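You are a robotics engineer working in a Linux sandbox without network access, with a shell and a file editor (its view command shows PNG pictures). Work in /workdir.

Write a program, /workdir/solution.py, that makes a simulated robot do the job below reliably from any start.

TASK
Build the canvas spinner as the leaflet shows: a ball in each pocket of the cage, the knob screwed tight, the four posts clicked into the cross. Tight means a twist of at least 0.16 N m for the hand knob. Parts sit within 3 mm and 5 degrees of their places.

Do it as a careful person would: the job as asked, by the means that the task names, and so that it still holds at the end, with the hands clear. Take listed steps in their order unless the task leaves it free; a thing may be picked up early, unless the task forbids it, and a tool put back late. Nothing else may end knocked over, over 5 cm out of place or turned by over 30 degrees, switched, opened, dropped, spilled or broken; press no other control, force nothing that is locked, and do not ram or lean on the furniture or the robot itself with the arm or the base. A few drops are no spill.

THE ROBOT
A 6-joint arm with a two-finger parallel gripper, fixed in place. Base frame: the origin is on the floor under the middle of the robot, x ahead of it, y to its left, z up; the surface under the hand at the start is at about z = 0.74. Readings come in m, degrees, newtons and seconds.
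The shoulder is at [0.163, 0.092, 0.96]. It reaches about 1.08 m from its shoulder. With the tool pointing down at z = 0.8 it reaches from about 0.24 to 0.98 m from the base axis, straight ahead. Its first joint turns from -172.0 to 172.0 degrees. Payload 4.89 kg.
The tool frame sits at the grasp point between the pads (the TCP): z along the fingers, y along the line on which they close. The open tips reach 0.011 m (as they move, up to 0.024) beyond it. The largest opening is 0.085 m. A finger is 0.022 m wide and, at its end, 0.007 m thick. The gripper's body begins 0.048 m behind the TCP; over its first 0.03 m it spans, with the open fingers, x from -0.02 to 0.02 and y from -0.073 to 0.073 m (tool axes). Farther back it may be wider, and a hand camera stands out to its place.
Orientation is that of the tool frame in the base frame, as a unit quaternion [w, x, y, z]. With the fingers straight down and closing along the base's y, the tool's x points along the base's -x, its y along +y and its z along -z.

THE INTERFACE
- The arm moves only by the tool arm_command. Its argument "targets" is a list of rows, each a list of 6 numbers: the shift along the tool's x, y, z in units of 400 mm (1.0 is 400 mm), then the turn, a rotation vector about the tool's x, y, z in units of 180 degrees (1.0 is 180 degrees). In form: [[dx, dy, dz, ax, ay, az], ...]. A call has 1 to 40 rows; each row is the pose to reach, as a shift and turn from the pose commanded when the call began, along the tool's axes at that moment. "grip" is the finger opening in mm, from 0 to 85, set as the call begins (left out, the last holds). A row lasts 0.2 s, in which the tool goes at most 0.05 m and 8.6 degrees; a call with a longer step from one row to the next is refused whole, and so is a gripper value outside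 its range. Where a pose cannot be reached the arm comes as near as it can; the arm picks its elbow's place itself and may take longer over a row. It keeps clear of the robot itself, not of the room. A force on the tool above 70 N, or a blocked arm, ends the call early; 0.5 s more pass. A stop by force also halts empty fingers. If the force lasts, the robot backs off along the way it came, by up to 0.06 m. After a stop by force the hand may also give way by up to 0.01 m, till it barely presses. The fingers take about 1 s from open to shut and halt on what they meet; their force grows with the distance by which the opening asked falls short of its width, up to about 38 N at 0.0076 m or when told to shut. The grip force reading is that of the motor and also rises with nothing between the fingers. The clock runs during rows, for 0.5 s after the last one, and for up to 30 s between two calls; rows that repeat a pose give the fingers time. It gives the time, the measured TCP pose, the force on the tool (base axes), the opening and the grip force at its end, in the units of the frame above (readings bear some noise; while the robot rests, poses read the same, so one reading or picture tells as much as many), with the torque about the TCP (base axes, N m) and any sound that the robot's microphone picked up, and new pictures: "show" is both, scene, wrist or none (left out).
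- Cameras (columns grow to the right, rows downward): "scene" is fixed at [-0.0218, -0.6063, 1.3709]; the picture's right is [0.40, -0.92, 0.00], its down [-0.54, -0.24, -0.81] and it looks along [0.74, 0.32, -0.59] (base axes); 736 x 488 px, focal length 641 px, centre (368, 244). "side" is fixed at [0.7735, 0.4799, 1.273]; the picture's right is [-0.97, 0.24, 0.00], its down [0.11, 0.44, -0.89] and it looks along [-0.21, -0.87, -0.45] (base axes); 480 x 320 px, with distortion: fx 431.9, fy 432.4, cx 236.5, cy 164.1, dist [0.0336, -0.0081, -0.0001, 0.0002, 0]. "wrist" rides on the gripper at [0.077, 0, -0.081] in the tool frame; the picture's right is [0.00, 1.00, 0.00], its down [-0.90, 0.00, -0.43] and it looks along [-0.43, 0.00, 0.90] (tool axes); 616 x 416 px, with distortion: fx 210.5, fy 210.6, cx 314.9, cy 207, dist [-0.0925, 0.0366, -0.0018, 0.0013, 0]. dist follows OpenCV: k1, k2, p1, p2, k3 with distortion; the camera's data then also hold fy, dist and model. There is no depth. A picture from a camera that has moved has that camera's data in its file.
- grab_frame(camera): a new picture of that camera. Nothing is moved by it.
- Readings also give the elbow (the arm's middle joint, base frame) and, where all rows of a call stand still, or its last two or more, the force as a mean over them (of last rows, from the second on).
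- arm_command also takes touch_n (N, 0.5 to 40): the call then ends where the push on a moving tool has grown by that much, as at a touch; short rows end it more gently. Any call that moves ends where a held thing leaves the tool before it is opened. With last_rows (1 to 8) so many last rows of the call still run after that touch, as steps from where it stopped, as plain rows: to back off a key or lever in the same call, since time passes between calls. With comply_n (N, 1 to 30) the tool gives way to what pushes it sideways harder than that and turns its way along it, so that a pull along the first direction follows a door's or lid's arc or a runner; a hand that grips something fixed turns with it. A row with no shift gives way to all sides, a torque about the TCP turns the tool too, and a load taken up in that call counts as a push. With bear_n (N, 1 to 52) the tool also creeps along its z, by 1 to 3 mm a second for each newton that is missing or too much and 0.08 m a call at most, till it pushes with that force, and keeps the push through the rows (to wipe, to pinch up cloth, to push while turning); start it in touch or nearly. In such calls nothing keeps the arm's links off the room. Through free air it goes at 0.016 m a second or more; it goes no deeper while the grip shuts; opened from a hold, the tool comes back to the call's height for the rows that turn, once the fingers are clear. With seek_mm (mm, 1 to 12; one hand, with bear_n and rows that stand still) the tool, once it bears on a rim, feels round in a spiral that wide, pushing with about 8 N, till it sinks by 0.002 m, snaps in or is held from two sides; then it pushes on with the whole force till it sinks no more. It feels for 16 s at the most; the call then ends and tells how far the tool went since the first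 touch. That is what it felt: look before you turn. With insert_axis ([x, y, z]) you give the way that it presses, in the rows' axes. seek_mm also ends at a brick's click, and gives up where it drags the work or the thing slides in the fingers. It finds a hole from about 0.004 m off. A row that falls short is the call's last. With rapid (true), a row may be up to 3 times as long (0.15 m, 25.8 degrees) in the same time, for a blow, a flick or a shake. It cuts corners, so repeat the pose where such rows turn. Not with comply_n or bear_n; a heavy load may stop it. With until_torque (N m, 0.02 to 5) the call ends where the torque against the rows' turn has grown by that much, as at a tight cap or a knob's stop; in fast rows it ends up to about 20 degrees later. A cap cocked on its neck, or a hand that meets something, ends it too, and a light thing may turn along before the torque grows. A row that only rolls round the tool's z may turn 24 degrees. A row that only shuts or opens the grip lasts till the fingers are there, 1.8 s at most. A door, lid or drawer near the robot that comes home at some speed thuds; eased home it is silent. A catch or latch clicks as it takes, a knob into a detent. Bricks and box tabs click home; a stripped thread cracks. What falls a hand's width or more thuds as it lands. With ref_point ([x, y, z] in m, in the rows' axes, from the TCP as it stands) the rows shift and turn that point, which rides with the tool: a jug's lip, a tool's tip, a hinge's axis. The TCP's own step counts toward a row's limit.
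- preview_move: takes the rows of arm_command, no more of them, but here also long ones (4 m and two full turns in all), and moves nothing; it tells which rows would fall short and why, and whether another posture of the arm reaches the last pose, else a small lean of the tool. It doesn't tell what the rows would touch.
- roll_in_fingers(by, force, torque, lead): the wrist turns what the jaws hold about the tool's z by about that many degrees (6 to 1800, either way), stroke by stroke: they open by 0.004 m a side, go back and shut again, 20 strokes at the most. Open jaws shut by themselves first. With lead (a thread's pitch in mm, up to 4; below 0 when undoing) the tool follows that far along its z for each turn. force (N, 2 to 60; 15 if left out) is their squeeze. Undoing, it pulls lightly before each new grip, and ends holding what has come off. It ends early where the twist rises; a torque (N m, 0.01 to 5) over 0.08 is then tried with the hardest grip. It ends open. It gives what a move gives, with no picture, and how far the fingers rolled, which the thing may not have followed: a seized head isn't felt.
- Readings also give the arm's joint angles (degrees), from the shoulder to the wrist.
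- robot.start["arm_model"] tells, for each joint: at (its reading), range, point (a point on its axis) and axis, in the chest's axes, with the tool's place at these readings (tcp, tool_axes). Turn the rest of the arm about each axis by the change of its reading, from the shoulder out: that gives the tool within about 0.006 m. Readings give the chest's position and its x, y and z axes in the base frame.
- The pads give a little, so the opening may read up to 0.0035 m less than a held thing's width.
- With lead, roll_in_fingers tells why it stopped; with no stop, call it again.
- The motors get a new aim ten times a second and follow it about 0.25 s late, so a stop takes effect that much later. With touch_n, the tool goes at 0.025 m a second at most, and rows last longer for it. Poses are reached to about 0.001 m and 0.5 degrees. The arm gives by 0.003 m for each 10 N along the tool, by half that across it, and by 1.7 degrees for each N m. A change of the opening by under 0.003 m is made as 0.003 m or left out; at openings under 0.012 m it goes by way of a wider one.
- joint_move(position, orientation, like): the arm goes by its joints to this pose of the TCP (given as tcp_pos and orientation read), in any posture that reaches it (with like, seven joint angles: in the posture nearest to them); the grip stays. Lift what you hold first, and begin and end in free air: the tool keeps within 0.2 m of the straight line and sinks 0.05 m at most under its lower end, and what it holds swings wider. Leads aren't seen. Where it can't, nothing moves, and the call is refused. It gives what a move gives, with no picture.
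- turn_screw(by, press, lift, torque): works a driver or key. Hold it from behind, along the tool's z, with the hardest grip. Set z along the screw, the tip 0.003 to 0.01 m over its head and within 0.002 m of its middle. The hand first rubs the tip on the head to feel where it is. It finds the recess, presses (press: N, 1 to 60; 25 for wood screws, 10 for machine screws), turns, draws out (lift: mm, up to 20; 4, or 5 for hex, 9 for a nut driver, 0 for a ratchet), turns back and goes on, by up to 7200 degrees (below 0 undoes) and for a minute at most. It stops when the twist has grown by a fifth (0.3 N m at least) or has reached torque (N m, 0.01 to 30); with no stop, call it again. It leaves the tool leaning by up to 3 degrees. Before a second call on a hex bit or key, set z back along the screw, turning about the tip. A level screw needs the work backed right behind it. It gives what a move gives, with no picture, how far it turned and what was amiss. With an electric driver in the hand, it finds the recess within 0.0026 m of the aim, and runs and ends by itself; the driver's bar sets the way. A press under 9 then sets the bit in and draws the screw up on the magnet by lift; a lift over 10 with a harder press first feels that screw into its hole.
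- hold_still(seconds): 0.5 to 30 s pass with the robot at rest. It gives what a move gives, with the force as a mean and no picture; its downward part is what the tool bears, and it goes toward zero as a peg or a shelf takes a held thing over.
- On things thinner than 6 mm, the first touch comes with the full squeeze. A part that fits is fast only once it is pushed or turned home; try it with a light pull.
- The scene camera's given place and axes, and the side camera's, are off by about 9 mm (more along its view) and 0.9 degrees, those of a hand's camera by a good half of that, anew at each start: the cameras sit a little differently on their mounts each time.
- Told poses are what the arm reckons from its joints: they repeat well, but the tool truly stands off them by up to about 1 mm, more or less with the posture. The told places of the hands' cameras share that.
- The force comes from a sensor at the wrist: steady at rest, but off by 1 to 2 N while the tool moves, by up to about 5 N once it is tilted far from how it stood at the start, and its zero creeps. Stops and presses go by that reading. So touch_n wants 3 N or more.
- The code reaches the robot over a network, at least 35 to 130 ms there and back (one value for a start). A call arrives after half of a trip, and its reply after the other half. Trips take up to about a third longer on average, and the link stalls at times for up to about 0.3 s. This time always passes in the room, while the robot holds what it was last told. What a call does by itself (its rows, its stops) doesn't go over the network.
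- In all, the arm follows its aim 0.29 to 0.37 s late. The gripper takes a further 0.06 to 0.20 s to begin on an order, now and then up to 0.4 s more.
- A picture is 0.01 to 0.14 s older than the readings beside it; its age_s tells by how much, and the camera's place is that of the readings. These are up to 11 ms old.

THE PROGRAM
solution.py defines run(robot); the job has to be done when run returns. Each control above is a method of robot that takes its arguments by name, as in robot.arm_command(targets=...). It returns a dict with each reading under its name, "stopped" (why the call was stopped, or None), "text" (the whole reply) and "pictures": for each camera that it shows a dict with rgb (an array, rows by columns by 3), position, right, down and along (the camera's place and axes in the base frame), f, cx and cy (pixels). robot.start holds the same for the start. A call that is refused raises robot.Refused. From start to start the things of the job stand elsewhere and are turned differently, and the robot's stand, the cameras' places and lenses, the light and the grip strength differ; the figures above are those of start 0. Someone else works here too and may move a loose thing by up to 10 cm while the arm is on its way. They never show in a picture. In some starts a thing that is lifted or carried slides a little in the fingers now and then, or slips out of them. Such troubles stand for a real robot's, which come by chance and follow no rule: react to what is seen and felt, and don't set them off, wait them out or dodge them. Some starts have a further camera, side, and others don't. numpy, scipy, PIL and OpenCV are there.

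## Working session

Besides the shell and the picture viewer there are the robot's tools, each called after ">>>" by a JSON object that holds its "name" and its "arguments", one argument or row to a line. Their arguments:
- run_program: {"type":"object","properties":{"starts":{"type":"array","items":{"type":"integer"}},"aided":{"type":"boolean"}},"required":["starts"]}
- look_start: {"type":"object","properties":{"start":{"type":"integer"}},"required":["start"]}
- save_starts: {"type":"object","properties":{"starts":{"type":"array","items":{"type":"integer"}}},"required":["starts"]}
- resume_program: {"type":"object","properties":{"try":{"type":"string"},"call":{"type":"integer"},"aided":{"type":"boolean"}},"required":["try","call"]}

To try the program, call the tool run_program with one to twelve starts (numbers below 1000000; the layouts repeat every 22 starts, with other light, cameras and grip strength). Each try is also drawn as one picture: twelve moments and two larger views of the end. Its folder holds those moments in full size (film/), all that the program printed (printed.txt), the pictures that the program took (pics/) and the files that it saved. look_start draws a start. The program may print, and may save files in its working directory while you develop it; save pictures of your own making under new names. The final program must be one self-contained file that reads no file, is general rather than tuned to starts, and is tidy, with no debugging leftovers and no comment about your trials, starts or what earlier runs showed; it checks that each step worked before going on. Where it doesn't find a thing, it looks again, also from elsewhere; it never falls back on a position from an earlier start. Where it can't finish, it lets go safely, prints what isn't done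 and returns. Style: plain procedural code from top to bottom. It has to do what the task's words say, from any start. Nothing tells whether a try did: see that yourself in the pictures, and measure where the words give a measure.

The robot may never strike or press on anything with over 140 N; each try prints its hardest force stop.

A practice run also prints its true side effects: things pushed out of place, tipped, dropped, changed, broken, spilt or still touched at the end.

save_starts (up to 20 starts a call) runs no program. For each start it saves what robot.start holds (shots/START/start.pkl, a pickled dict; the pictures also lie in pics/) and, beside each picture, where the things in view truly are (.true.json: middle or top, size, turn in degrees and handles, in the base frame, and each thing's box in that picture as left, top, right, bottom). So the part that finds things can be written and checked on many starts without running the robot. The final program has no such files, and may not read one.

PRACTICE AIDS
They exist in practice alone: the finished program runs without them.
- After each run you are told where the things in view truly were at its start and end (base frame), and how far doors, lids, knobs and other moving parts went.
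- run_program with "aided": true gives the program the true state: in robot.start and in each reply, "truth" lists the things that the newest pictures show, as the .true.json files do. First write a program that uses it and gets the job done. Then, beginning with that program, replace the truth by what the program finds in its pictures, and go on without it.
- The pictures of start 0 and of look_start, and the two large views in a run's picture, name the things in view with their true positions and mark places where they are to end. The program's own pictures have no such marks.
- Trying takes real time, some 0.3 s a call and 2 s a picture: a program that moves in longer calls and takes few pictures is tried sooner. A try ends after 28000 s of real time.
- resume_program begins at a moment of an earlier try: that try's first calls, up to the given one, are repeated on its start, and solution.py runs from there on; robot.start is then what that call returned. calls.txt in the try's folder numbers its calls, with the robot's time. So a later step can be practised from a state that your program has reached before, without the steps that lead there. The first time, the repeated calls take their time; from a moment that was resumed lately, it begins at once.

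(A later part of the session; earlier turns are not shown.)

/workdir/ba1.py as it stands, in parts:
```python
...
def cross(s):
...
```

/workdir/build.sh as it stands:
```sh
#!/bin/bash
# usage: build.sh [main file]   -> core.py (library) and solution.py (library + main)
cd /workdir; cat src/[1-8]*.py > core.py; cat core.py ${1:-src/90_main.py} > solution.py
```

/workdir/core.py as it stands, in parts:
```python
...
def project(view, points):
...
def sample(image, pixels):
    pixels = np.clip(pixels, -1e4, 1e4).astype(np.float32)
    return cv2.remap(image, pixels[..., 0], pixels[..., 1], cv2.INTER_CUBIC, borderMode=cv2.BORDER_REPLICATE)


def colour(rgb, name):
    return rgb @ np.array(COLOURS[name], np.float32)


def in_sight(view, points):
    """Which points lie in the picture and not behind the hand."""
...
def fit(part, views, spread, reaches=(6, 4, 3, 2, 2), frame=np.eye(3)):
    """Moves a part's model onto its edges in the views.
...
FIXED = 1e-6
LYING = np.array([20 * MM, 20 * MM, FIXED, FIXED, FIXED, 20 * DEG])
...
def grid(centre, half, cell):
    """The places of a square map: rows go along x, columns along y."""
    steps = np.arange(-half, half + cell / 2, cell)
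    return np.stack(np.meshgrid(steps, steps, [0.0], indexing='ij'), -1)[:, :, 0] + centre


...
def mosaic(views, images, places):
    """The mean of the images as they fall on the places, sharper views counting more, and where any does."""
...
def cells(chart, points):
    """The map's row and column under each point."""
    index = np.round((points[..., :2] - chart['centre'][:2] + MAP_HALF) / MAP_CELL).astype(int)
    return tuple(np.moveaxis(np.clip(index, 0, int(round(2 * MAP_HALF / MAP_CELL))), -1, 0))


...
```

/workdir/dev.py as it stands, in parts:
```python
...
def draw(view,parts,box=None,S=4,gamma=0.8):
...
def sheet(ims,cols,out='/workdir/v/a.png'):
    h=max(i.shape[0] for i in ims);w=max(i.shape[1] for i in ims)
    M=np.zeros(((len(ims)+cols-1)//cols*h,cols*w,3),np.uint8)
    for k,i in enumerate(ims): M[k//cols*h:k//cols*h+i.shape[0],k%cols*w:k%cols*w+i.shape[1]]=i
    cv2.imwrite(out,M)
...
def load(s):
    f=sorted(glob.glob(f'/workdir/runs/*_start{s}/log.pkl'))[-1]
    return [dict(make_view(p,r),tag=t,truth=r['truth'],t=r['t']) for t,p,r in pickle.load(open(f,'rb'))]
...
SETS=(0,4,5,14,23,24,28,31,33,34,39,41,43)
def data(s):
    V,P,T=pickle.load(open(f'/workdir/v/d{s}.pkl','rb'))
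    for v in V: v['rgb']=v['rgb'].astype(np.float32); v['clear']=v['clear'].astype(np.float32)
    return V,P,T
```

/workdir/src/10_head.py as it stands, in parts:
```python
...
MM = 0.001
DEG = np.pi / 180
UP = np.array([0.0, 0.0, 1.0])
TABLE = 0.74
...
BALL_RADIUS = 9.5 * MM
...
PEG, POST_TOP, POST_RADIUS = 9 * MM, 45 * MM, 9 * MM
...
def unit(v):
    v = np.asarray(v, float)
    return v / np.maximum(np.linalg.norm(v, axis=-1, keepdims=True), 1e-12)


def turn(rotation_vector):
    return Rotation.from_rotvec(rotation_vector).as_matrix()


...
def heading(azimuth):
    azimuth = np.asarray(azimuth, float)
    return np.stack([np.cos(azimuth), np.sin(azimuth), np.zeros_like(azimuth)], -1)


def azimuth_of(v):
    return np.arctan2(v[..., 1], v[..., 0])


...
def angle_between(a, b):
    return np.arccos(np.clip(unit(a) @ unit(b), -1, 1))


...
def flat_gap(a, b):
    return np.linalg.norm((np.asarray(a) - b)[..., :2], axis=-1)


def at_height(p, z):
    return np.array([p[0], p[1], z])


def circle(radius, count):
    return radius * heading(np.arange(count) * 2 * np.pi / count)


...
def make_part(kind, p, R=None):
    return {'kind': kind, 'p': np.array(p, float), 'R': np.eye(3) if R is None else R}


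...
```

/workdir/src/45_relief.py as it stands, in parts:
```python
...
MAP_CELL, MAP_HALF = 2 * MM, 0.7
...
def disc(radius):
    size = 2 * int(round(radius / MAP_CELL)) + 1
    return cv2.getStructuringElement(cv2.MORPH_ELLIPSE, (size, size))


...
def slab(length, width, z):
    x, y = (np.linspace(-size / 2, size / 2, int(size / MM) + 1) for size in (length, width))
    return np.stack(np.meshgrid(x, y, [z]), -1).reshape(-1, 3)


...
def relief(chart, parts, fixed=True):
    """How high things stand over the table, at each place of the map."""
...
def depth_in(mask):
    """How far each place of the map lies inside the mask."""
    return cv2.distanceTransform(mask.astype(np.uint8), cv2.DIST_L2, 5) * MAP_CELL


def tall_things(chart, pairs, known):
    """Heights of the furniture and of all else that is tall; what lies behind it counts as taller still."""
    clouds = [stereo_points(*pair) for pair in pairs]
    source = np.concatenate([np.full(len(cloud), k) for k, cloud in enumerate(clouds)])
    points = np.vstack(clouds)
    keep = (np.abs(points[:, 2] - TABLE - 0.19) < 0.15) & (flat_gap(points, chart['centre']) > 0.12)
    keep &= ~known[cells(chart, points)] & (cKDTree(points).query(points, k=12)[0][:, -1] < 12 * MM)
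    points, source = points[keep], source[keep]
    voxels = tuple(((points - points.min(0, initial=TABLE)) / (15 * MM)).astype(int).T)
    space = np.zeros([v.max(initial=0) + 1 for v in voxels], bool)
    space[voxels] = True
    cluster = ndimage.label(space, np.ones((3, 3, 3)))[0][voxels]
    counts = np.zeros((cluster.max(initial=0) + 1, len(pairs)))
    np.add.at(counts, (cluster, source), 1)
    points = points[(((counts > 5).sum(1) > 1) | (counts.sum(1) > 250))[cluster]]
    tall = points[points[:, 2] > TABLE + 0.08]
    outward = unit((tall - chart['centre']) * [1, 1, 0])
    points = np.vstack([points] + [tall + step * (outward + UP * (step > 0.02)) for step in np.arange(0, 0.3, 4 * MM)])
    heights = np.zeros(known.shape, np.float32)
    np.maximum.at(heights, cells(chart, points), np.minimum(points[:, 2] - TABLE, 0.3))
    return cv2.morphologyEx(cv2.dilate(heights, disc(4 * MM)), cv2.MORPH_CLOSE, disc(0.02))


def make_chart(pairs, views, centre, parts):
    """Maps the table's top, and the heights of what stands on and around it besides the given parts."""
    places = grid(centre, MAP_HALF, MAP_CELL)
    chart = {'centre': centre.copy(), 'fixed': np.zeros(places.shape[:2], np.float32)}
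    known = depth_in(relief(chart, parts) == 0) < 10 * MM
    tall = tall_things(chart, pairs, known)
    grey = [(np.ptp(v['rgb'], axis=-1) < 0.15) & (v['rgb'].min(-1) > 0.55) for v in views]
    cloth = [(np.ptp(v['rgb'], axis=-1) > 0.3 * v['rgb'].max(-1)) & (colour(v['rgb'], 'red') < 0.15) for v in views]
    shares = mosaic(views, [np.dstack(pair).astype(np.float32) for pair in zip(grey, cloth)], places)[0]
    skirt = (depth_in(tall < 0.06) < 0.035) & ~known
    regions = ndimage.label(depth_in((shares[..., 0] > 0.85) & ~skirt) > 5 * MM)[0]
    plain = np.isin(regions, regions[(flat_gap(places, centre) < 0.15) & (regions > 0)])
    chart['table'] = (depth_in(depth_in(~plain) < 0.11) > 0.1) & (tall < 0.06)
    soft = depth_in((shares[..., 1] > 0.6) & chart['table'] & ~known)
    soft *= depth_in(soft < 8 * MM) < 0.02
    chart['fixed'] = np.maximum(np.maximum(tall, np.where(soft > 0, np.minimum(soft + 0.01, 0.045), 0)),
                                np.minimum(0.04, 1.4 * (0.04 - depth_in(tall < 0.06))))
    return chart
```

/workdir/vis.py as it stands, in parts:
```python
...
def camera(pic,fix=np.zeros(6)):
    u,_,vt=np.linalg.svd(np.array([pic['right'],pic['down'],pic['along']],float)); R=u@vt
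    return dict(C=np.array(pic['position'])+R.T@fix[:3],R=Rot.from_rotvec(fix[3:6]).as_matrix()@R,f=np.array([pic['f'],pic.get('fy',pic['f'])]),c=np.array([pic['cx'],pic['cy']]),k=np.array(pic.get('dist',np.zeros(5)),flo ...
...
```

View /workdir/v/a.png

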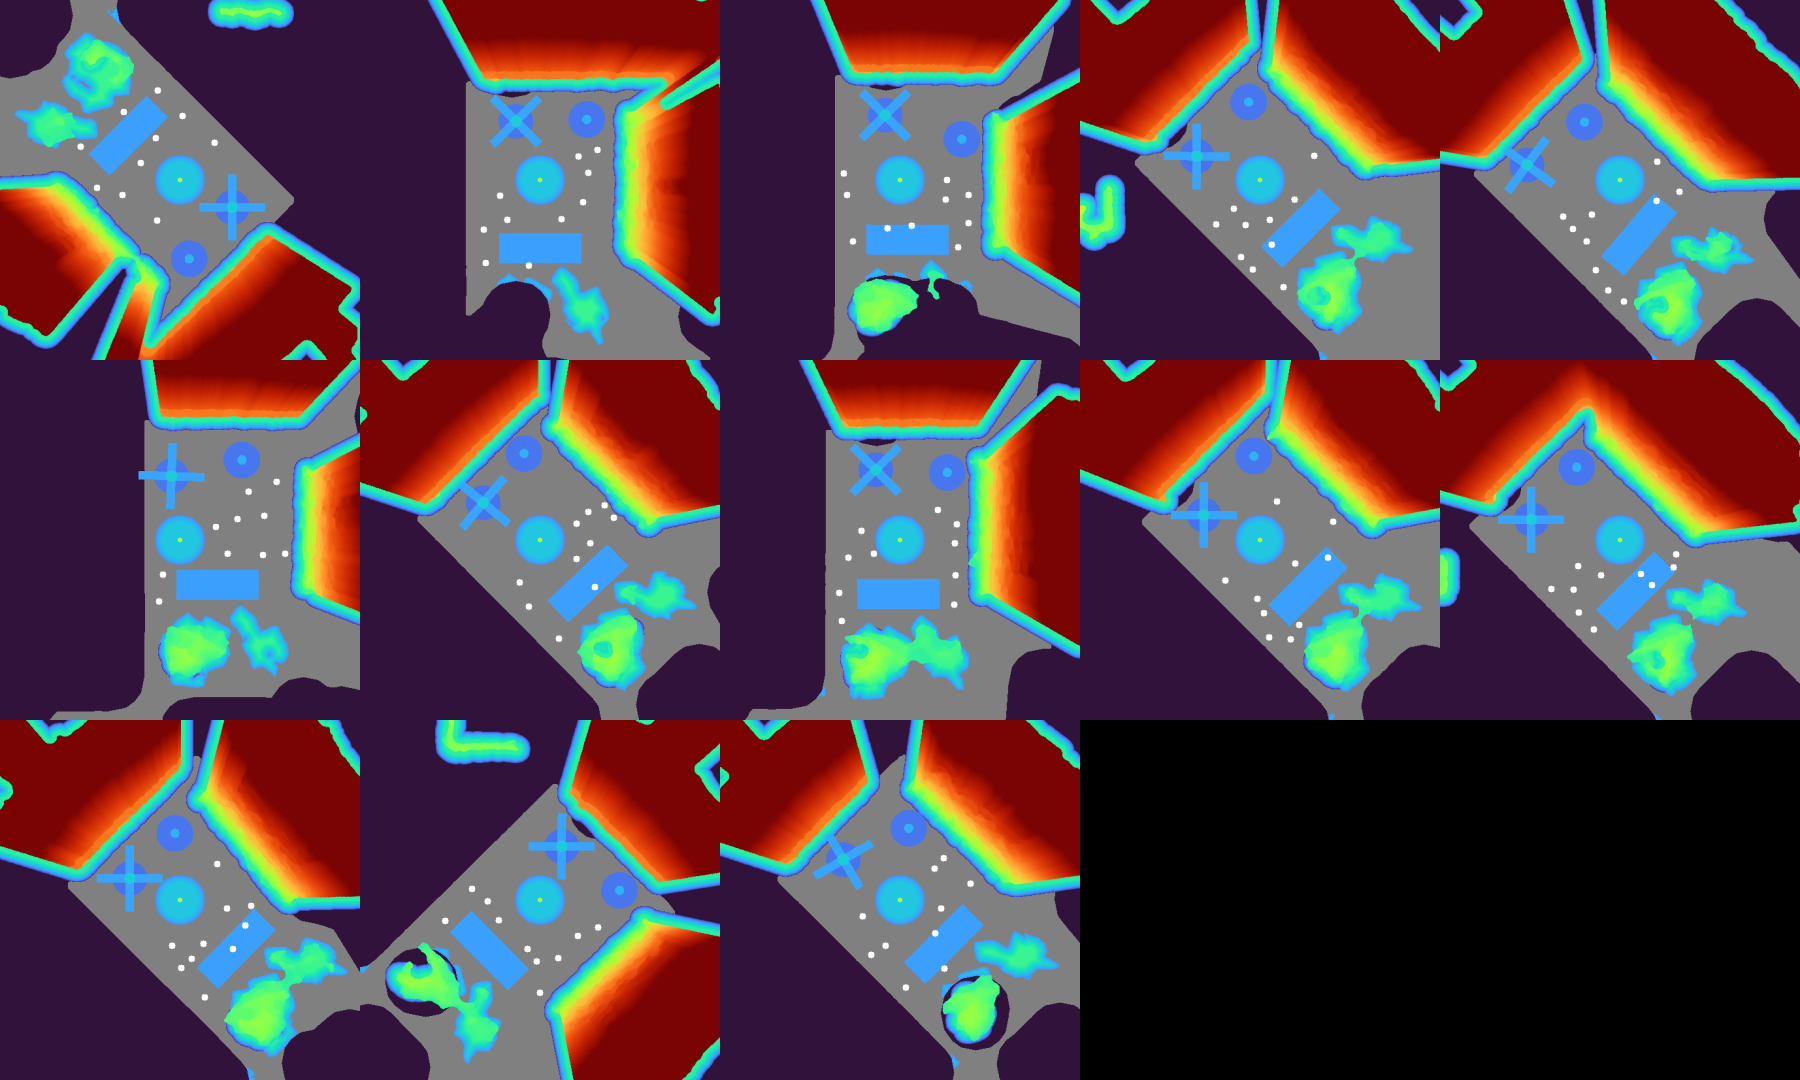

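```bash
cd /workdir && python3 - <<'EOF'
s=open('/workdir/src/45_relief.py').read()
s=s.replace("""    points = np.vstack([points] + [tall + step * (outward + UP * (step > 0.02)) for step in np.arange(0, 0.3, 4 * MM)])
""","""    points = np.vstack([points] + [tall + step * (outward + UP / 3) for step in np.arange(0, 0.16, 4 * MM)])
""").replace("np.minimum(points[:, 2] - TABLE, 0.3))","np.minimum(points[:, 2] - TABLE, 0.28))")
a=s.index("    skirt = (depth_in")
s=s[:a]+'''    skirt = np.clip(1.4 * (0.055 - depth_in(tall < 0.085)), 0, 0.04)
    regions = ndimage.label(depth_in((shares[..., 0] > 0.85) & (skirt == 0)) > 5 * MM)[0]
    plain = np.isin(regions, regions[(flat_gap(places, centre) < 0.15) & (regions > 0)])
    plain &= flat_gap(places, centre) < 0.55
    hull = cv2.convexHull(np.argwhere(plain | (flat_gap(places, centre) < 0.05))[:, ::-1].astype(np.int32))
    chart['table'] = (cv2.fillConvexPoly(np.zeros(plain.shape, np.uint8), hull, 1) > 0) & (skirt < 0.015)
    soft = depth_in((shares[..., 1] > 0.6) & chart['table'] & ~known)
    soft *= depth_in(soft < 8 * MM) < 0.02
    chart['fixed'] = np.where(soft > 0, np.minimum(soft + 0.01, 0.045), np.maximum(tall, skirt))
    return chart
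'''
open('/workdir/src/45_relief.py','w').write(s)
EOF
cat > src/50_small.py <<'EOF'

# ---------------------------------------------------------------- finding the small parts

SMALL = ('ball', 'knob', 'post')
POST_MIDDLE = 20 * MM


def middle_of(part):
    return part['p'] + POST_MIDDLE * part['R'][:, 2] * (part['kind'] == 'post')


def lying_post(middle, azimuth):
    axis = heading(azimuth)
    return make_part('post', middle - POST_MIDDLE * axis, np.column_stack([UP, np.cross(axis, UP), axis]))


def likeness(view):
    """How much each pixel looks like a ball (pale and speckled), the knob (dark grey) and a post (crimson)."""
    if 'likeness' not in view:
        rgb = view['rgb']
        pale, tint = rgb.min(-1), np.ptp(rgb, axis=-1)
        gx, gy = (cv2.Sobel(np.maximum(pale, 0.6), cv2.CV_32F, *order) / 4 for order in ((1, 0), (0, 1)))
        a, b, c, pale, tint = (cv2.GaussianBlur(m, (0, 0), 1.5) for m in (gx * gx, gx * gy, gy * gy, pale, tint))
        speckle = np.sqrt(np.maximum((a + c) / 2 - np.hypot((a - c) / 2, b), 0))
        ball = np.clip((speckle - 0.02) / 0.08, 0, 1) * np.clip(2.2 - tint / 0.15, 0, 1) * np.clip(pale / 0.2 - 2.5, 0, 1)
        knob = np.clip((0.68 - rgb.max(-1)) / 0.15, 0, 1) * np.clip(2 - np.ptp(rgb, axis=-1) / 0.1, 0, 1)
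        post = np.clip((colour(rgb, 'red') - 0.12) / 0.15, 0, 1)
        view['likeness'] = np.dstack([ball, knob, post]).astype(np.float32)
    return view['likeness']


def ball_rays(view, centre):
    """The ray to the middle of the speckled patch nearest to where a ball is expected, and its likeness."""
    way = unit(centre - view['eye'])
    side = unit(np.cross(way, view['axes'][1]))
    offsets = slab(24 * MM, 24 * MM, 0) @ np.array([side, np.cross(way, side), way])
    window = np.clip((11 * MM - np.linalg.norm(offsets, axis=1)) / (3 * MM), 0, 1)
    for _ in range(8):
        values = sample(likeness(view)[..., 0], project(view, centre + offsets)[None])[0].clip(0) * window
        centre = centre + values @ offsets / (values.sum() + 5)
    return unit(centre - view['eye']), values[np.linalg.norm(offsets, axis=1) < 6 * MM].mean()


def fit_ball(ball, views, rise=FIXED):
    """Moves a ball to where the views show it; rise is how far its height may be off."""
    p = ball['p']
    views = [v for v in views if in_sight(v, p + circle(BALL_RADIUS, 6)).all()]
    for _ in range(2):
        matrix = np.diag(1 / np.square([0.03, 0.03, rise]))
        vector, scores = matrix @ ball['p'], []
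        for view in views:
            way, score = ball_rays(view, p)
            weight = (score / (0.004 * np.linalg.norm(p - view['eye']))) ** 2
            matrix = matrix + weight * (np.eye(3) - np.outer(way, way))
            vector = vector + weight * (np.eye(3) - np.outer(way, way)) @ view['eye']
            scores.append(score)
        p = np.linalg.solve(matrix, vector)
    return dict(ball, p=p, match=np.mean(scores) if scores else 0.0, count=20 * len(views))


def blobs(views, chart, floor):
    """For each small kind, the places where the views agree that one lies, the likeliest first."""
    places = grid(chart['centre'], MAP_HALF, MAP_CELL)
    box = ndimage.find_objects(chart['table'].astype(int))[0]
    places, allowed = places[box] + (floor[box] + 9 * MM)[..., None] * UP, chart['table'][box]
    image, seen = mosaic(views, [likeness(v) for v in views], places)
    found = {}
    for k, (kind, size, around) in enumerate(zip(SMALL, (3.5 * MM, 6 * MM, 5 * MM), (0.012, 0.018, 0.02))):
        score = cv2.GaussianBlur(image[..., k], (0, 0), size / MAP_CELL)
        score -= cv2.GaussianBlur(image[..., k], (0, 0), around / MAP_CELL)
        peaks = (score >= cv2.dilate(score, disc(8 * MM))) & (score > 0.1) & allowed & seen
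        order = np.argsort(-score[peaks])[:10]
        found[kind] = list(zip(places[peaks][order], score[peaks][order]))
    return found
EOF
./build.sh; cat > t2.py <<'EOF'
from dev import *
import time
NM={'ball':'steel ball','knob':'hand knob','post':'canvas post'}
for s in SETS:
    V,P,T=data(s); t0=time.time()
    ch=make_chart([V[i:i+2] for i in (0,2,4,6)],V[:12],P[0]['p'],P); pickle.dump(ch,open(f'v/c{s}.pkl','wb'))
    B=blobs(V[8:12]+V[0:8:2],ch,relief(ch,P))
    out=''
    for k in SMALL:
        C=np.array([t['centre'] for t in T if t['name']==NM[k]]); good=[sc for p,sc in B[k] if flat_gap(C,p).min()<.012]; bad=[sc for p,sc in B[k] if flat_gap(C,p).min()>=.012]
        out+=' | %s %d/%d min %.2f bad %s'%(k,len(good),len(C),min(good+[9]),np.round(bad[:4],2))
    print(s,out)
EOF
python3 t2.py
```

```text
0  | ball 5/5 min 0.54 bad [0.62 0.53 0.45 0.44] | knob 1/1 min 0.64 bad [0.55 0.52 0.52 0.43] | post 4/4 min 0.70 bad [0.16]
4  | ball 5/5 min 0.59 bad [0.63 0.49 0.48 0.4 ] | knob 1/1 min 0.59 bad [0.54 0.39 0.39 0.38] | post 4/4 min 0.70 bad [0.21]
5  | ball 5/5 min 0.54 bad [0.52 0.51 0.5  0.47] | knob 1/1 min 0.62 bad [0.55 0.52 0.5  0.49] | post 4/4 min 0.70 bad [0.29 0.21 0.18]
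14  | ball 5/5 min 0.56 bad [0.59 0.57 0.53 0.48] | knob 1/1 min 0.36 bad [0.57 0.52 0.49 0.47] | post 4/4 min 0.70 bad [0.3  0.21]
23  | ball 5/5 min 0.58 bad [0.64 0.62 0.5  0.38] | knob 1/1 min 0.53 bad [0.57 0.53 0.46 0.41] | post 4/4 min 0.70 bad [0.23 0.23]
24  | ball 5/5 min 0.54 bad [0.55 0.55 0.53 0.51] | knob 1/1 min 0.63 bad [0.53 0.44 0.41 0.37] | post 4/4 min 0.71 bad [0.41 0.26 0.22 0.19]
28  | ball 5/5 min 0.60 bad [0.57 0.55 0.54 0.43] | knob 1/1 min 0.47 bad [0.55 0.5  0.49 0.44] | post 4/4 min 0.71 bad [0.27 0.16]
31  | ball 5/5 min 0.56 bad [0.62 0.6  0.53 0.52] | knob 1/1 min 0.44 bad [0.54 0.49 0.48 0.46] | post 4/4 min 0.70 bad [0.35 0.23 0.21]
33  | ball 5/5 min 0.50 bad [0.6  0.55 0.51 0.48] | knob 1/1 min 0.54 bad [0.56 0.55 0.54 0.46] | post 4/4 min 0.70 bad [0.28 0.17 0.1 ]
34  | ball 5/5 min 0.57 bad [0.6  0.56 0.51 0.5 ] | knob 1/1 min 0.55 bad [0.5  0.5  0.5  0.46] | post 4/4 min 0.70 bad [0.23 0.19]
39  | ball 5/5 min 0.54 bad [0.63 0.33 0.32 0.32] | knob 1/1 min 0.64 bad [0.57 0.4  0.39 0.35] | post 4/4 min 0.70 bad [0.11]
41  | ball 5/5 min 0.55 bad [0.63 0.49 0.4  0.39] | knob 1/1 min 0.58 bad [0.56 0.5  0.49 0.47] | post 4/4 min 0.71 bad [0.23 0.18]
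43  | ball 5/5 min 0.57 bad [0.61 0.6  0.57 0.55] | knob 1/1 min 0.56 bad [0.58 0.56 0.5  0.41] | post 4/4 min 0.71 bad [0.34 0.25]
```

```bash
cd /workdir && cat > t2.py <<'EOF'
from dev import *
NM={'ball':'steel ball','knob':'hand knob','post':'canvas post'}
ims=[]
for s in (0,14,24,31,33,43):
    V,P,T=data(s); ch=pickle.load(open(f'v/c{s}.pkl','rb')); W=V[8:12]+V[0:8:2]
    B=blobs(W,ch,relief(ch,P))
    im=(mosaic(W,[v['rgb'] for v in W],grid(ch['centre'],MAP_HALF,MAP_CELL))[0][...,::-1].clip(0,1.5)*170).astype(np.uint8).copy()
    im[~ch['table']]//=2
    for k,col in zip(SMALL,((0,255,0),(255,0,0),(0,255,255))):
        for p,sc in B[k]:
            if sc>.3: cv2.circle(im,cells(ch,p)[::-1],9,col,1)
    ims.append(im[80:-80,80:-80])
sheet(ims,3)
EOF
python3 t2.py
```

```text
(no output)
```

View /workdir/v/a.png

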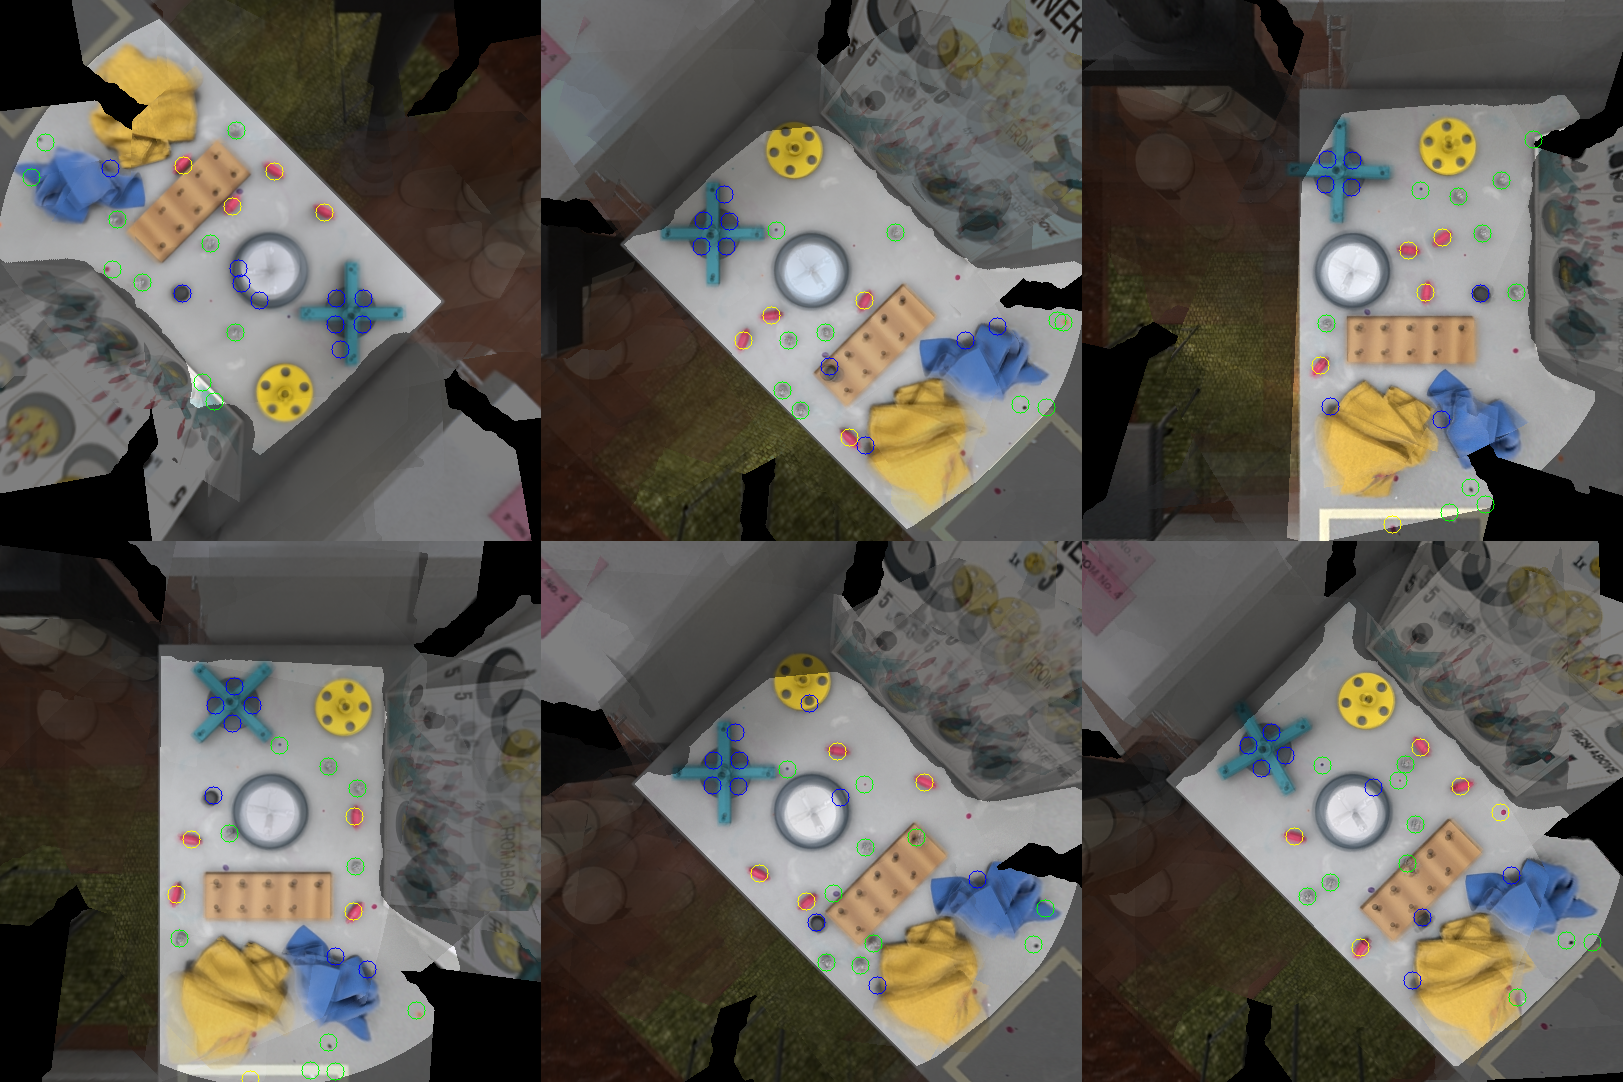

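```bash
cd /workdir && python3 - <<'EOF'
s=open('/workdir/src/45_relief.py').read()
s=s.replace("np.argwhere(plain | (flat_gap(places, centre) < 0.05))","np.argwhere(plain | (depth_in(known) > 0.025))")
open('/workdir/src/45_relief.py','w').write(s)
s=open('/workdir/src/50_small.py').read()
s=s.replace("""        ball = np.clip((speckle - 0.02) / 0.08, 0, 1) * np.clip(2.2 - tint / 0.15, 0, 1) * np.clip(pale / 0.2 - 2.5, 0, 1)
""","""        ball = np.clip((speckle - 0.02) / 0.08, 0, 1) * np.clip(2.2 - tint / 0.15, 0, 1) * np.clip(pale / 0.2 - 2.5, 0, 1)
        around = cv2.medianBlur(np.clip(rgb.min(-1) * 128, 0, 255).astype(np.uint8), 31) / 128
        view['glint'] = cv2.dilate(rgb.min(-1), np.ones((5, 5))) - around
""")
open('/workdir/src/50_small.py','w').write(s)
EOF
./build.sh; cat > t2.py <<'EOF'
from dev import *
G=[];Bd=[];N=[]
for s in SETS:
    V,P,T=data(s); W=V[8:12]+V[0:8:2]
    ch=make_chart([V[i:i+2] for i in (0,2,4,6)],V[:12],P[0]['p'],P); pickle.dump(ch,open(f'v/c{s}.pkl','wb'))
    B=blobs(W,ch,relief(ch,P)); C=np.array([t['centre'] for t in T if t['name']=='steel ball'])
    for p,sc in B['ball']:
        if sc<.3: continue
        b=fit_ball(make_part('ball',p),W[:4],5*MM); vs=[v for v in W if in_sight(v,p[None])[0]]
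        g=[sample(v['glint'].astype(np.float32),project(v,b['p'])[None,None])[0,0] for v in vs]
        k=flat_gap(C,p).argmin(); good=flat_gap(C[k],p)<.012
        (G if good else Bd).append([sc,b['match'],b['count']/20,np.mean(g),*((b['p']-C[k])*1000 if good else (0,0,0))])
    for c in C:
        v=min(V[16:],key=lambda v:flat_gap(v['tool'][0],c)); b=fit_ball(make_part('ball',c+[.003,.002,0]),[v])
        N.append([b['match'],*((b['p']-c)@v['tool'][1]*1000)[:2],sample(v['glint'].astype(np.float32),project(v,b['p'])[None,None])[0,0]])
G,Bd,N=map(np.array,(G,Bd,N))
print(np.percentile(G,[0,5,50,95,100],axis=0).round(2)); print(np.percentile(Bd,[0,5,50,80,95,100],axis=0)[:,:4].round(2)); print(np.percentile(N,[0,5,50,95,100],axis=0).round(2))
print(Bd[(Bd[:,1]>.5)&(Bd[:,3]>.1)][:,:4].round(2))
EOF
python3 t2.py
```

```text
[[ 0.5   0.89  1.    0.11 -3.35 -4.89 -0.08]
 [ 0.54  0.97  1.    0.17 -1.95 -2.09  0.01]
 [ 0.6   1.    3.    0.33  0.1  -0.64  2.6 ]
 [ 0.67  1.    4.    0.74  2.55  1.18  3.93]
 [ 0.7   1.01  4.    0.84  4.14  1.89  4.66]]
[[0.31 0.   0.    nan]
 [0.33 0.   0.    nan]
 [0.51 0.48 1.    nan]
 [0.57 0.82 4.    nan]
 [0.63 0.89 4.    nan]
 [0.64 0.93 4.    nan]]
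[[ 0.97 -3.31 -1.98  0.35]
 [ 0.99 -2.96 -1.29  0.45]
 [ 1.   -1.56 -0.3   0.75]
 [ 1.   -0.4   0.82  1.11]
 [ 1.   -0.11  1.9   1.32]]
[[0.45 0.61 3.   0.4 ]
 [0.44 0.63 1.   0.57]
 [0.62 0.8  1.   0.44]
 [0.53 0.6  1.   0.31]
 [0.55 0.88 4.   0.11]
 [0.45 0.77 4.   0.12]
 [0.56 0.87 1.   0.43]
 [0.32 0.54 2.   0.33]
 [0.4  0.58 4.   0.15]
 [0.39 0.72 3.   0.13]]
numpy/_core/fromnumeric.py:3860: RuntimeWarning: Mean of empty slice.
  return _methods._mean(a, axis=axis, dtype=dtype,
numpy/_core/_methods.py:144: RuntimeWarning: invalid value encountered in scalar divide
  ret = ret.dtype.type(ret / rcount)
```

```bash
cd /workdir && cat > src/50_small.py <<'EOF'

# ---------------------------------------------------------------- finding the small parts

SMALL = ('ball', 'knob', 'post')
RESTING = {'ball': BALL_RADIUS, 'knob': 7 * MM, 'post': POST_RADIUS}
POST_MIDDLE = 20 * MM
GLINT = 3.3 * MM * UP
LOOSE = np.array([10 * MM, 10 * MM, 6 * MM, 15 * DEG, 15 * DEG, 15 * DEG])


def middle_of(part):
    return part['p'] + POST_MIDDLE * part['R'][:, 2] * (part['kind'] == 'post')


def lying_post(middle, azimuth):
    axis = heading(azimuth)
    return make_part('post', middle - POST_MIDDLE * axis, np.column_stack([UP, np.cross(axis, UP), axis]))


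def ramp(values, none, full):
    return np.clip((values - none) / (full - none), 0, 1)


def likeness(view):
    """How much each pixel looks like a ball (pale, speckled, glinting), the knob (dark grey) and a post (crimson)."""
    if 'likeness' not in view:
        rgb = view['rgb']
        pale, tint = rgb.min(-1), np.ptp(rgb, axis=-1)
        gx, gy = (cv2.Sobel(np.maximum(pale, 0.6), cv2.CV_32F, *order) / 4 for order in ((1, 0), (0, 1)))
        a, b, c, soft_pale, soft_tint = (cv2.GaussianBlur(m, (0, 0), 1.5)
                                         for m in (gx * gx, gx * gy, gy * gy, pale, tint))
        speckle = np.sqrt(np.maximum((a + c) / 2 - np.hypot((a - c) / 2, b), 0))
        around = cv2.medianBlur(np.clip(pale * 128, 0, 255).astype(np.uint8), 31) / 128
        glint = cv2.dilate(pale, np.ones((9, 9))) - around
        ball = (ramp(speckle, 0.02, 0.1) * ramp(soft_tint, 0.33, 0.18) * ramp(soft_pale, 0.5, 0.7)
                * ramp(glint, 0.06, 0.2))
        knob = ramp(rgb.max(-1), 0.72, 0.56) * ramp(tint, 0.2, 0.1)
        post = ramp(colour(rgb, 'red'), 0.12, 0.27)
        view['likeness'] = np.dstack([ball, knob, post]).astype(np.float32)
    return view['likeness']


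def facing(view, centre, size):
    """Offsets that cover a square which faces the camera."""
    way = unit(centre - view['eye'])
    side = unit(np.cross(way, view['axes'][1]))
    return slab(size, size, 0) @ np.array([side, np.cross(way, side), way])


def likeness_at(view, kind, points):
    return sample(likeness(view)[..., SMALL.index(kind)], project(view, points)[None])[0].clip(0, 1)


def ball_ray(view, centre):
    """The ray to the middle of the speckled patch nearest to a place, and how much that is like a ball."""
    offsets = facing(view, centre, 24 * MM)
    window = ramp(np.linalg.norm(offsets, axis=1), 11 * MM, 8 * MM)
    for _ in range(8):
        values = likeness_at(view, 'ball', centre + offsets) * window
        centre = centre + values @ offsets / (values.sum() + 5)
    return unit(centre - view['eye']), values[np.linalg.norm(offsets, axis=1) < 6 * MM].mean()


def fit_ball(ball, views, rise=FIXED):
    """Moves a ball to where the views show it; rise is how far its height may be off."""
    p, scores = ball['p'] + GLINT, []
    views = [v for v in views if in_sight(v, p + circle(6 * MM, 6)).all()]
    for _ in range(2):
        matrix = np.diag(1 / np.square([0.03, 0.03, rise]))
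        vector, scores = matrix @ (ball['p'] + GLINT), []
        for view in views:
            way, score = ball_ray(view, p)
            across = (np.eye(3) - np.outer(way, way)) * (score / (0.004 * np.linalg.norm(p - view['eye']))) ** 2
            matrix, vector = matrix + across, vector + across @ view['eye']
            scores.append(score)
        p = np.linalg.solve(matrix, vector)
    return dict(ball, p=p - GLINT, match=np.mean(scores or [0.0]), count=40 * len(views))


def refit(part, views):
    """A part fitted anew near its last place, at the same height and tilt."""
    if part['kind'] == 'ball':
        return fit_ball(part, views)
    return fit(part, views, LYING)


def best_fit(guesses, views, spread):
    """The fit that matches best, from several first guesses."""
    best = max((fit(guess, views, spread, (5, 3, 2)) for guess in guesses), key=lambda part: part['match'])
    return fit(best, views, spread, (2, 2))


def fit_small(kind, place, views):
    """A small part at a likely place, given by its foot point; where it doesn't lie flat, as it leans."""
    middle = place + RESTING[kind] * UP
    views = sorted(views, key=lambda v: np.linalg.norm(middle - v['eye']) * (1 + 9 * ~in_sight(v, middle)))[:4]
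    turns = np.arange(0, 360, 45) * DEG
    if kind == 'ball':
        flat, free = (fit_ball(make_part(kind, middle), views, rise) for rise in (FIXED, 0.01))
        return flat if abs(free['p'][2] - middle[2]) < 5 * MM else free
    if kind == 'post':
        flat = best_fit([lying_post(middle, azimuth) for azimuth in turns], views, LYING)
        guesses = [flat, lying_post(middle_of(flat), azimuth_of(-flat['R'][:, 2]))]
    else:
        flat = best_fit([make_part(kind, middle)], views, LYING)
        guesses = [make_part(kind, at_height(middle, max(middle[2], TABLE + 15 * MM)), turn(heading(azimuth)))
                   for azimuth in turns]
    if flat['match'] > 0.75:
        return flat
    free = best_fit(guesses, views, LOOSE)
    return free if free['match'] > flat['match'] + 0.1 else flat


def find_small(views, chart, big):
    """The small parts that the views agree on, lying on the table or on the big parts; the surest first."""
    floor = relief(chart, big)
    box = ndimage.find_objects(chart['table'].astype(int))[0]
    places = grid(chart['centre'], MAP_HALF, MAP_CELL)[box] + floor[box][..., None] * UP
    image, seen = mosaic(views, [likeness(v) for v in views], places + 9 * MM * UP)
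    seen &= chart['table'][box]
    found = []
    for k, (kind, size, around) in enumerate(zip(SMALL, (3.5 * MM, 6 * MM, 5 * MM), (0.012, 0.018, 0.02))):
        score = np.subtract(*(cv2.GaussianBlur(image[..., k], (0, 0), s / MAP_CELL) for s in (size, around)))
        peaks = (score >= cv2.dilate(score, disc(8 * MM))) & (score > 0.28) & seen
        for place in places[peaks][np.argsort(-score[peaks])[:12]]:
            part = fit_small(kind, place, views)
            part['sure'] = part['match'] * min(1.0, 0.6 + part['count'] / 200)
            found.append(part)
    kept = []
    for part in sorted(found, key=lambda part: -part['sure']):
        if part['sure'] > 0.3 and all(np.linalg.norm(middle_of(part) - middle_of(k)) > 14 * MM for k in kept):
            kept.append(part)
    return kept
EOF
./build.sh; cat > t2.py <<'EOF'
from dev import *
import time
NM={'ball':'steel ball','knob':'hand knob','post':'canvas post'}
for s in SETS:
    V,P,T=data(s); W=V[8:12]+V[0:8:2]; ch=pickle.load(open(f'v/c{s}.pkl','rb')); t0=time.time()
    F=find_small(W,ch,P); out=''
    for k in SMALL:
        TT=[t for t in T if t['name']==NM[k]]; C=np.array([t['centre'] for t in TT]); good=[];bad=[];err=[]
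        for p in F:
            if p['kind']!=k: continue
            c=p['p']+p['R'][:,2]*.0225*(k=='post'); d=np.linalg.norm(C-c,axis=1)
            if d.min()<.012:
                good.append(p['sure']); err.append(d.min()*1000); t=TT[d.argmin()]
                tilt=np.degrees(angle_between(p['R'][:,2],UP))
                if abs(tilt-t['tilt'])>3 and k!='ball' or k=='knob' and tilt>1: out+=' TILT %.0f/%.0f'%(tilt,t['tilt'])
            else: bad.append(p['sure'])
        out+=' | %s %d/%d min %.2f err %.1f bad %s'%(k,len(good),len(C),min(good+[9]),max(err+[0]),np.round(bad[:3],2))
    print(s,out,'%.1fs'%(time.time()-t0))
EOF
python3 t2.py
```

```text
0  | ball 5/5 min 0.77 err 2.1 bad [0.86 0.61 0.61] | knob 1/1 min 0.88 err 1.3 bad [0.47 0.4  0.39] | post 4/4 min 0.65 err 1.6 bad [] 3.9s
4  | ball 5/5 min 1.00 err 2.7 bad [] TILT 49/50 | knob 1/1 min 0.87 err 0.8 bad [0.53 0.43 0.43] | post 4/4 min 0.70 err 1.1 bad [] 3.8s
5  | ball 5/5 min 1.00 err 2.0 bad [0.71 0.66 0.65] | knob 1/1 min 0.97 err 1.0 bad [0.53 0.5  0.45] | post 4/4 min 0.73 err 1.5 bad [] 3.7s
14  | ball 5/5 min 0.71 err 2.4 bad [0.59 0.57 0.47] | knob 1/1 min 0.96 err 0.5 bad [0.59 0.5  0.44] | post 4/4 min 0.73 err 1.8 bad [] 3.9s
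23  | ball 5/5 min 0.66 err 2.4 bad [0.88 0.45 0.44] | knob 1/1 min 0.95 err 1.0 bad [0.46 0.45 0.44] | post 4/4 min 0.71 err 1.9 bad [] 3.8s
24  | ball 5/5 min 1.00 err 1.5 bad [0.98 0.8  0.71] | knob 1/1 min 0.93 err 0.8 bad [0.47 0.44 0.39] | post 4/4 min 0.73 err 0.7 bad [0.34] 3.8s
28  | ball 5/5 min 0.97 err 2.8 bad [0.53 0.46 0.33] | knob 1/1 min 0.93 err 2.1 bad [0.48 0.47 0.46] | post 4/4 min 0.56 err 4.1 bad [] 3.6s
31  | ball 5/5 min 0.47 err 2.2 bad [0.64 0.54 0.49] | knob 1/1 min 0.93 err 0.6 bad [0.45 0.42 0.42] | post 4/4 min 0.70 err 1.7 bad [] 3.1s
33  | ball 5/5 min 1.00 err 2.3 bad [0.68 0.66 0.56] | knob 1/1 min 0.94 err 0.8 bad [0.5  0.46 0.45] TILT 87/90 | post 4/4 min 0.71 err 2.0 bad [] 3.6s
34  | ball 5/5 min 0.90 err 2.8 bad [0.85 0.65 0.5 ] | knob 1/1 min 0.94 err 1.1 bad [0.5  0.45 0.43] | post 4/4 min 0.68 err 1.4 bad [] 3.8s
39  | ball 5/5 min 0.78 err 2.4 bad [0.6] | knob 1/1 min 0.86 err 1.2 bad [0.52 0.48 0.43] TILT 97/90 | post 4/4 min 0.70 err 1.5 bad [] 3.8s
41  | ball 5/5 min 0.66 err 3.2 bad [0.53 0.39 0.32] | knob 1/1 min 0.95 err 1.8 bad [0.5  0.4  0.38] | post 4/4 min 0.70 err 2.9 bad [] 4.2s
43  | ball 5/5 min 1.00 err 1.7 bad [0.65 0.63 0.4 ] TILT 39/40 | knob 1/1 min 0.89 err 0.7 bad [0.56 0.52 0.46] | post 4/4 min 0.74 err 1.2 bad [] 4.2s
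```

```bash
cd /workdir && cat > t2.py <<'EOF'
from dev import *
ims=[]
for s in (0,23,24,34,31,5,41):
    V,P,T=data(s); W=V[8:12]+V[0:8:2]; ch=pickle.load(open(f'v/c{s}.pkl','rb'))
    F=[p for p in find_small(W,ch,P) if p['kind']=='ball']; C=np.array([t['centre'] for t in T if t['name']=='steel ball'])
    for p in F:
        good=np.linalg.norm(C-p['p'],axis=1).min()<.012
        if (good and p['sure']<.7) or (not good and p['sure']>.7):
            vs=sorted(W,key=lambda v:np.linalg.norm(p['p']-v['eye'])*(1+9*~in_sight(v,p['p'])))[:4]
            print(s,good,p['sure'].round(2),p['p'],p['count'],flat_gap(p['p'],P[0]['p']).round(2))
            ims+=[draw(v,[p],36,4) for v in vs]
sheet(ims,12)
EOF
python3 t2.py
```

```text
0 False 0.86 [ 0.9489 -0.4597  0.7912] 160 0.29
23 False 0.88 [0.4186 1.1608 0.7495] 80 0.52Traceback (most recent call last):
  File "/workdir/t2.py", line 11, in <module>
    ims+=[draw(v,[p],36,4) for v in vs]
          ~~~~^^^^^^^^^^^^
  File "/workdir/dev.py", line 11, in draw
    im=cv2.resize(im,None,fx=S,fy=S,interpolation=cv2.INTER_CUBIC)
cv2.error: OpenCV(4.12.0) /io/opencv/modules/imgproc/src/resize.cpp:4208: error: (-215:Assertion failed) !ssize.empty() in function 'resize'
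```

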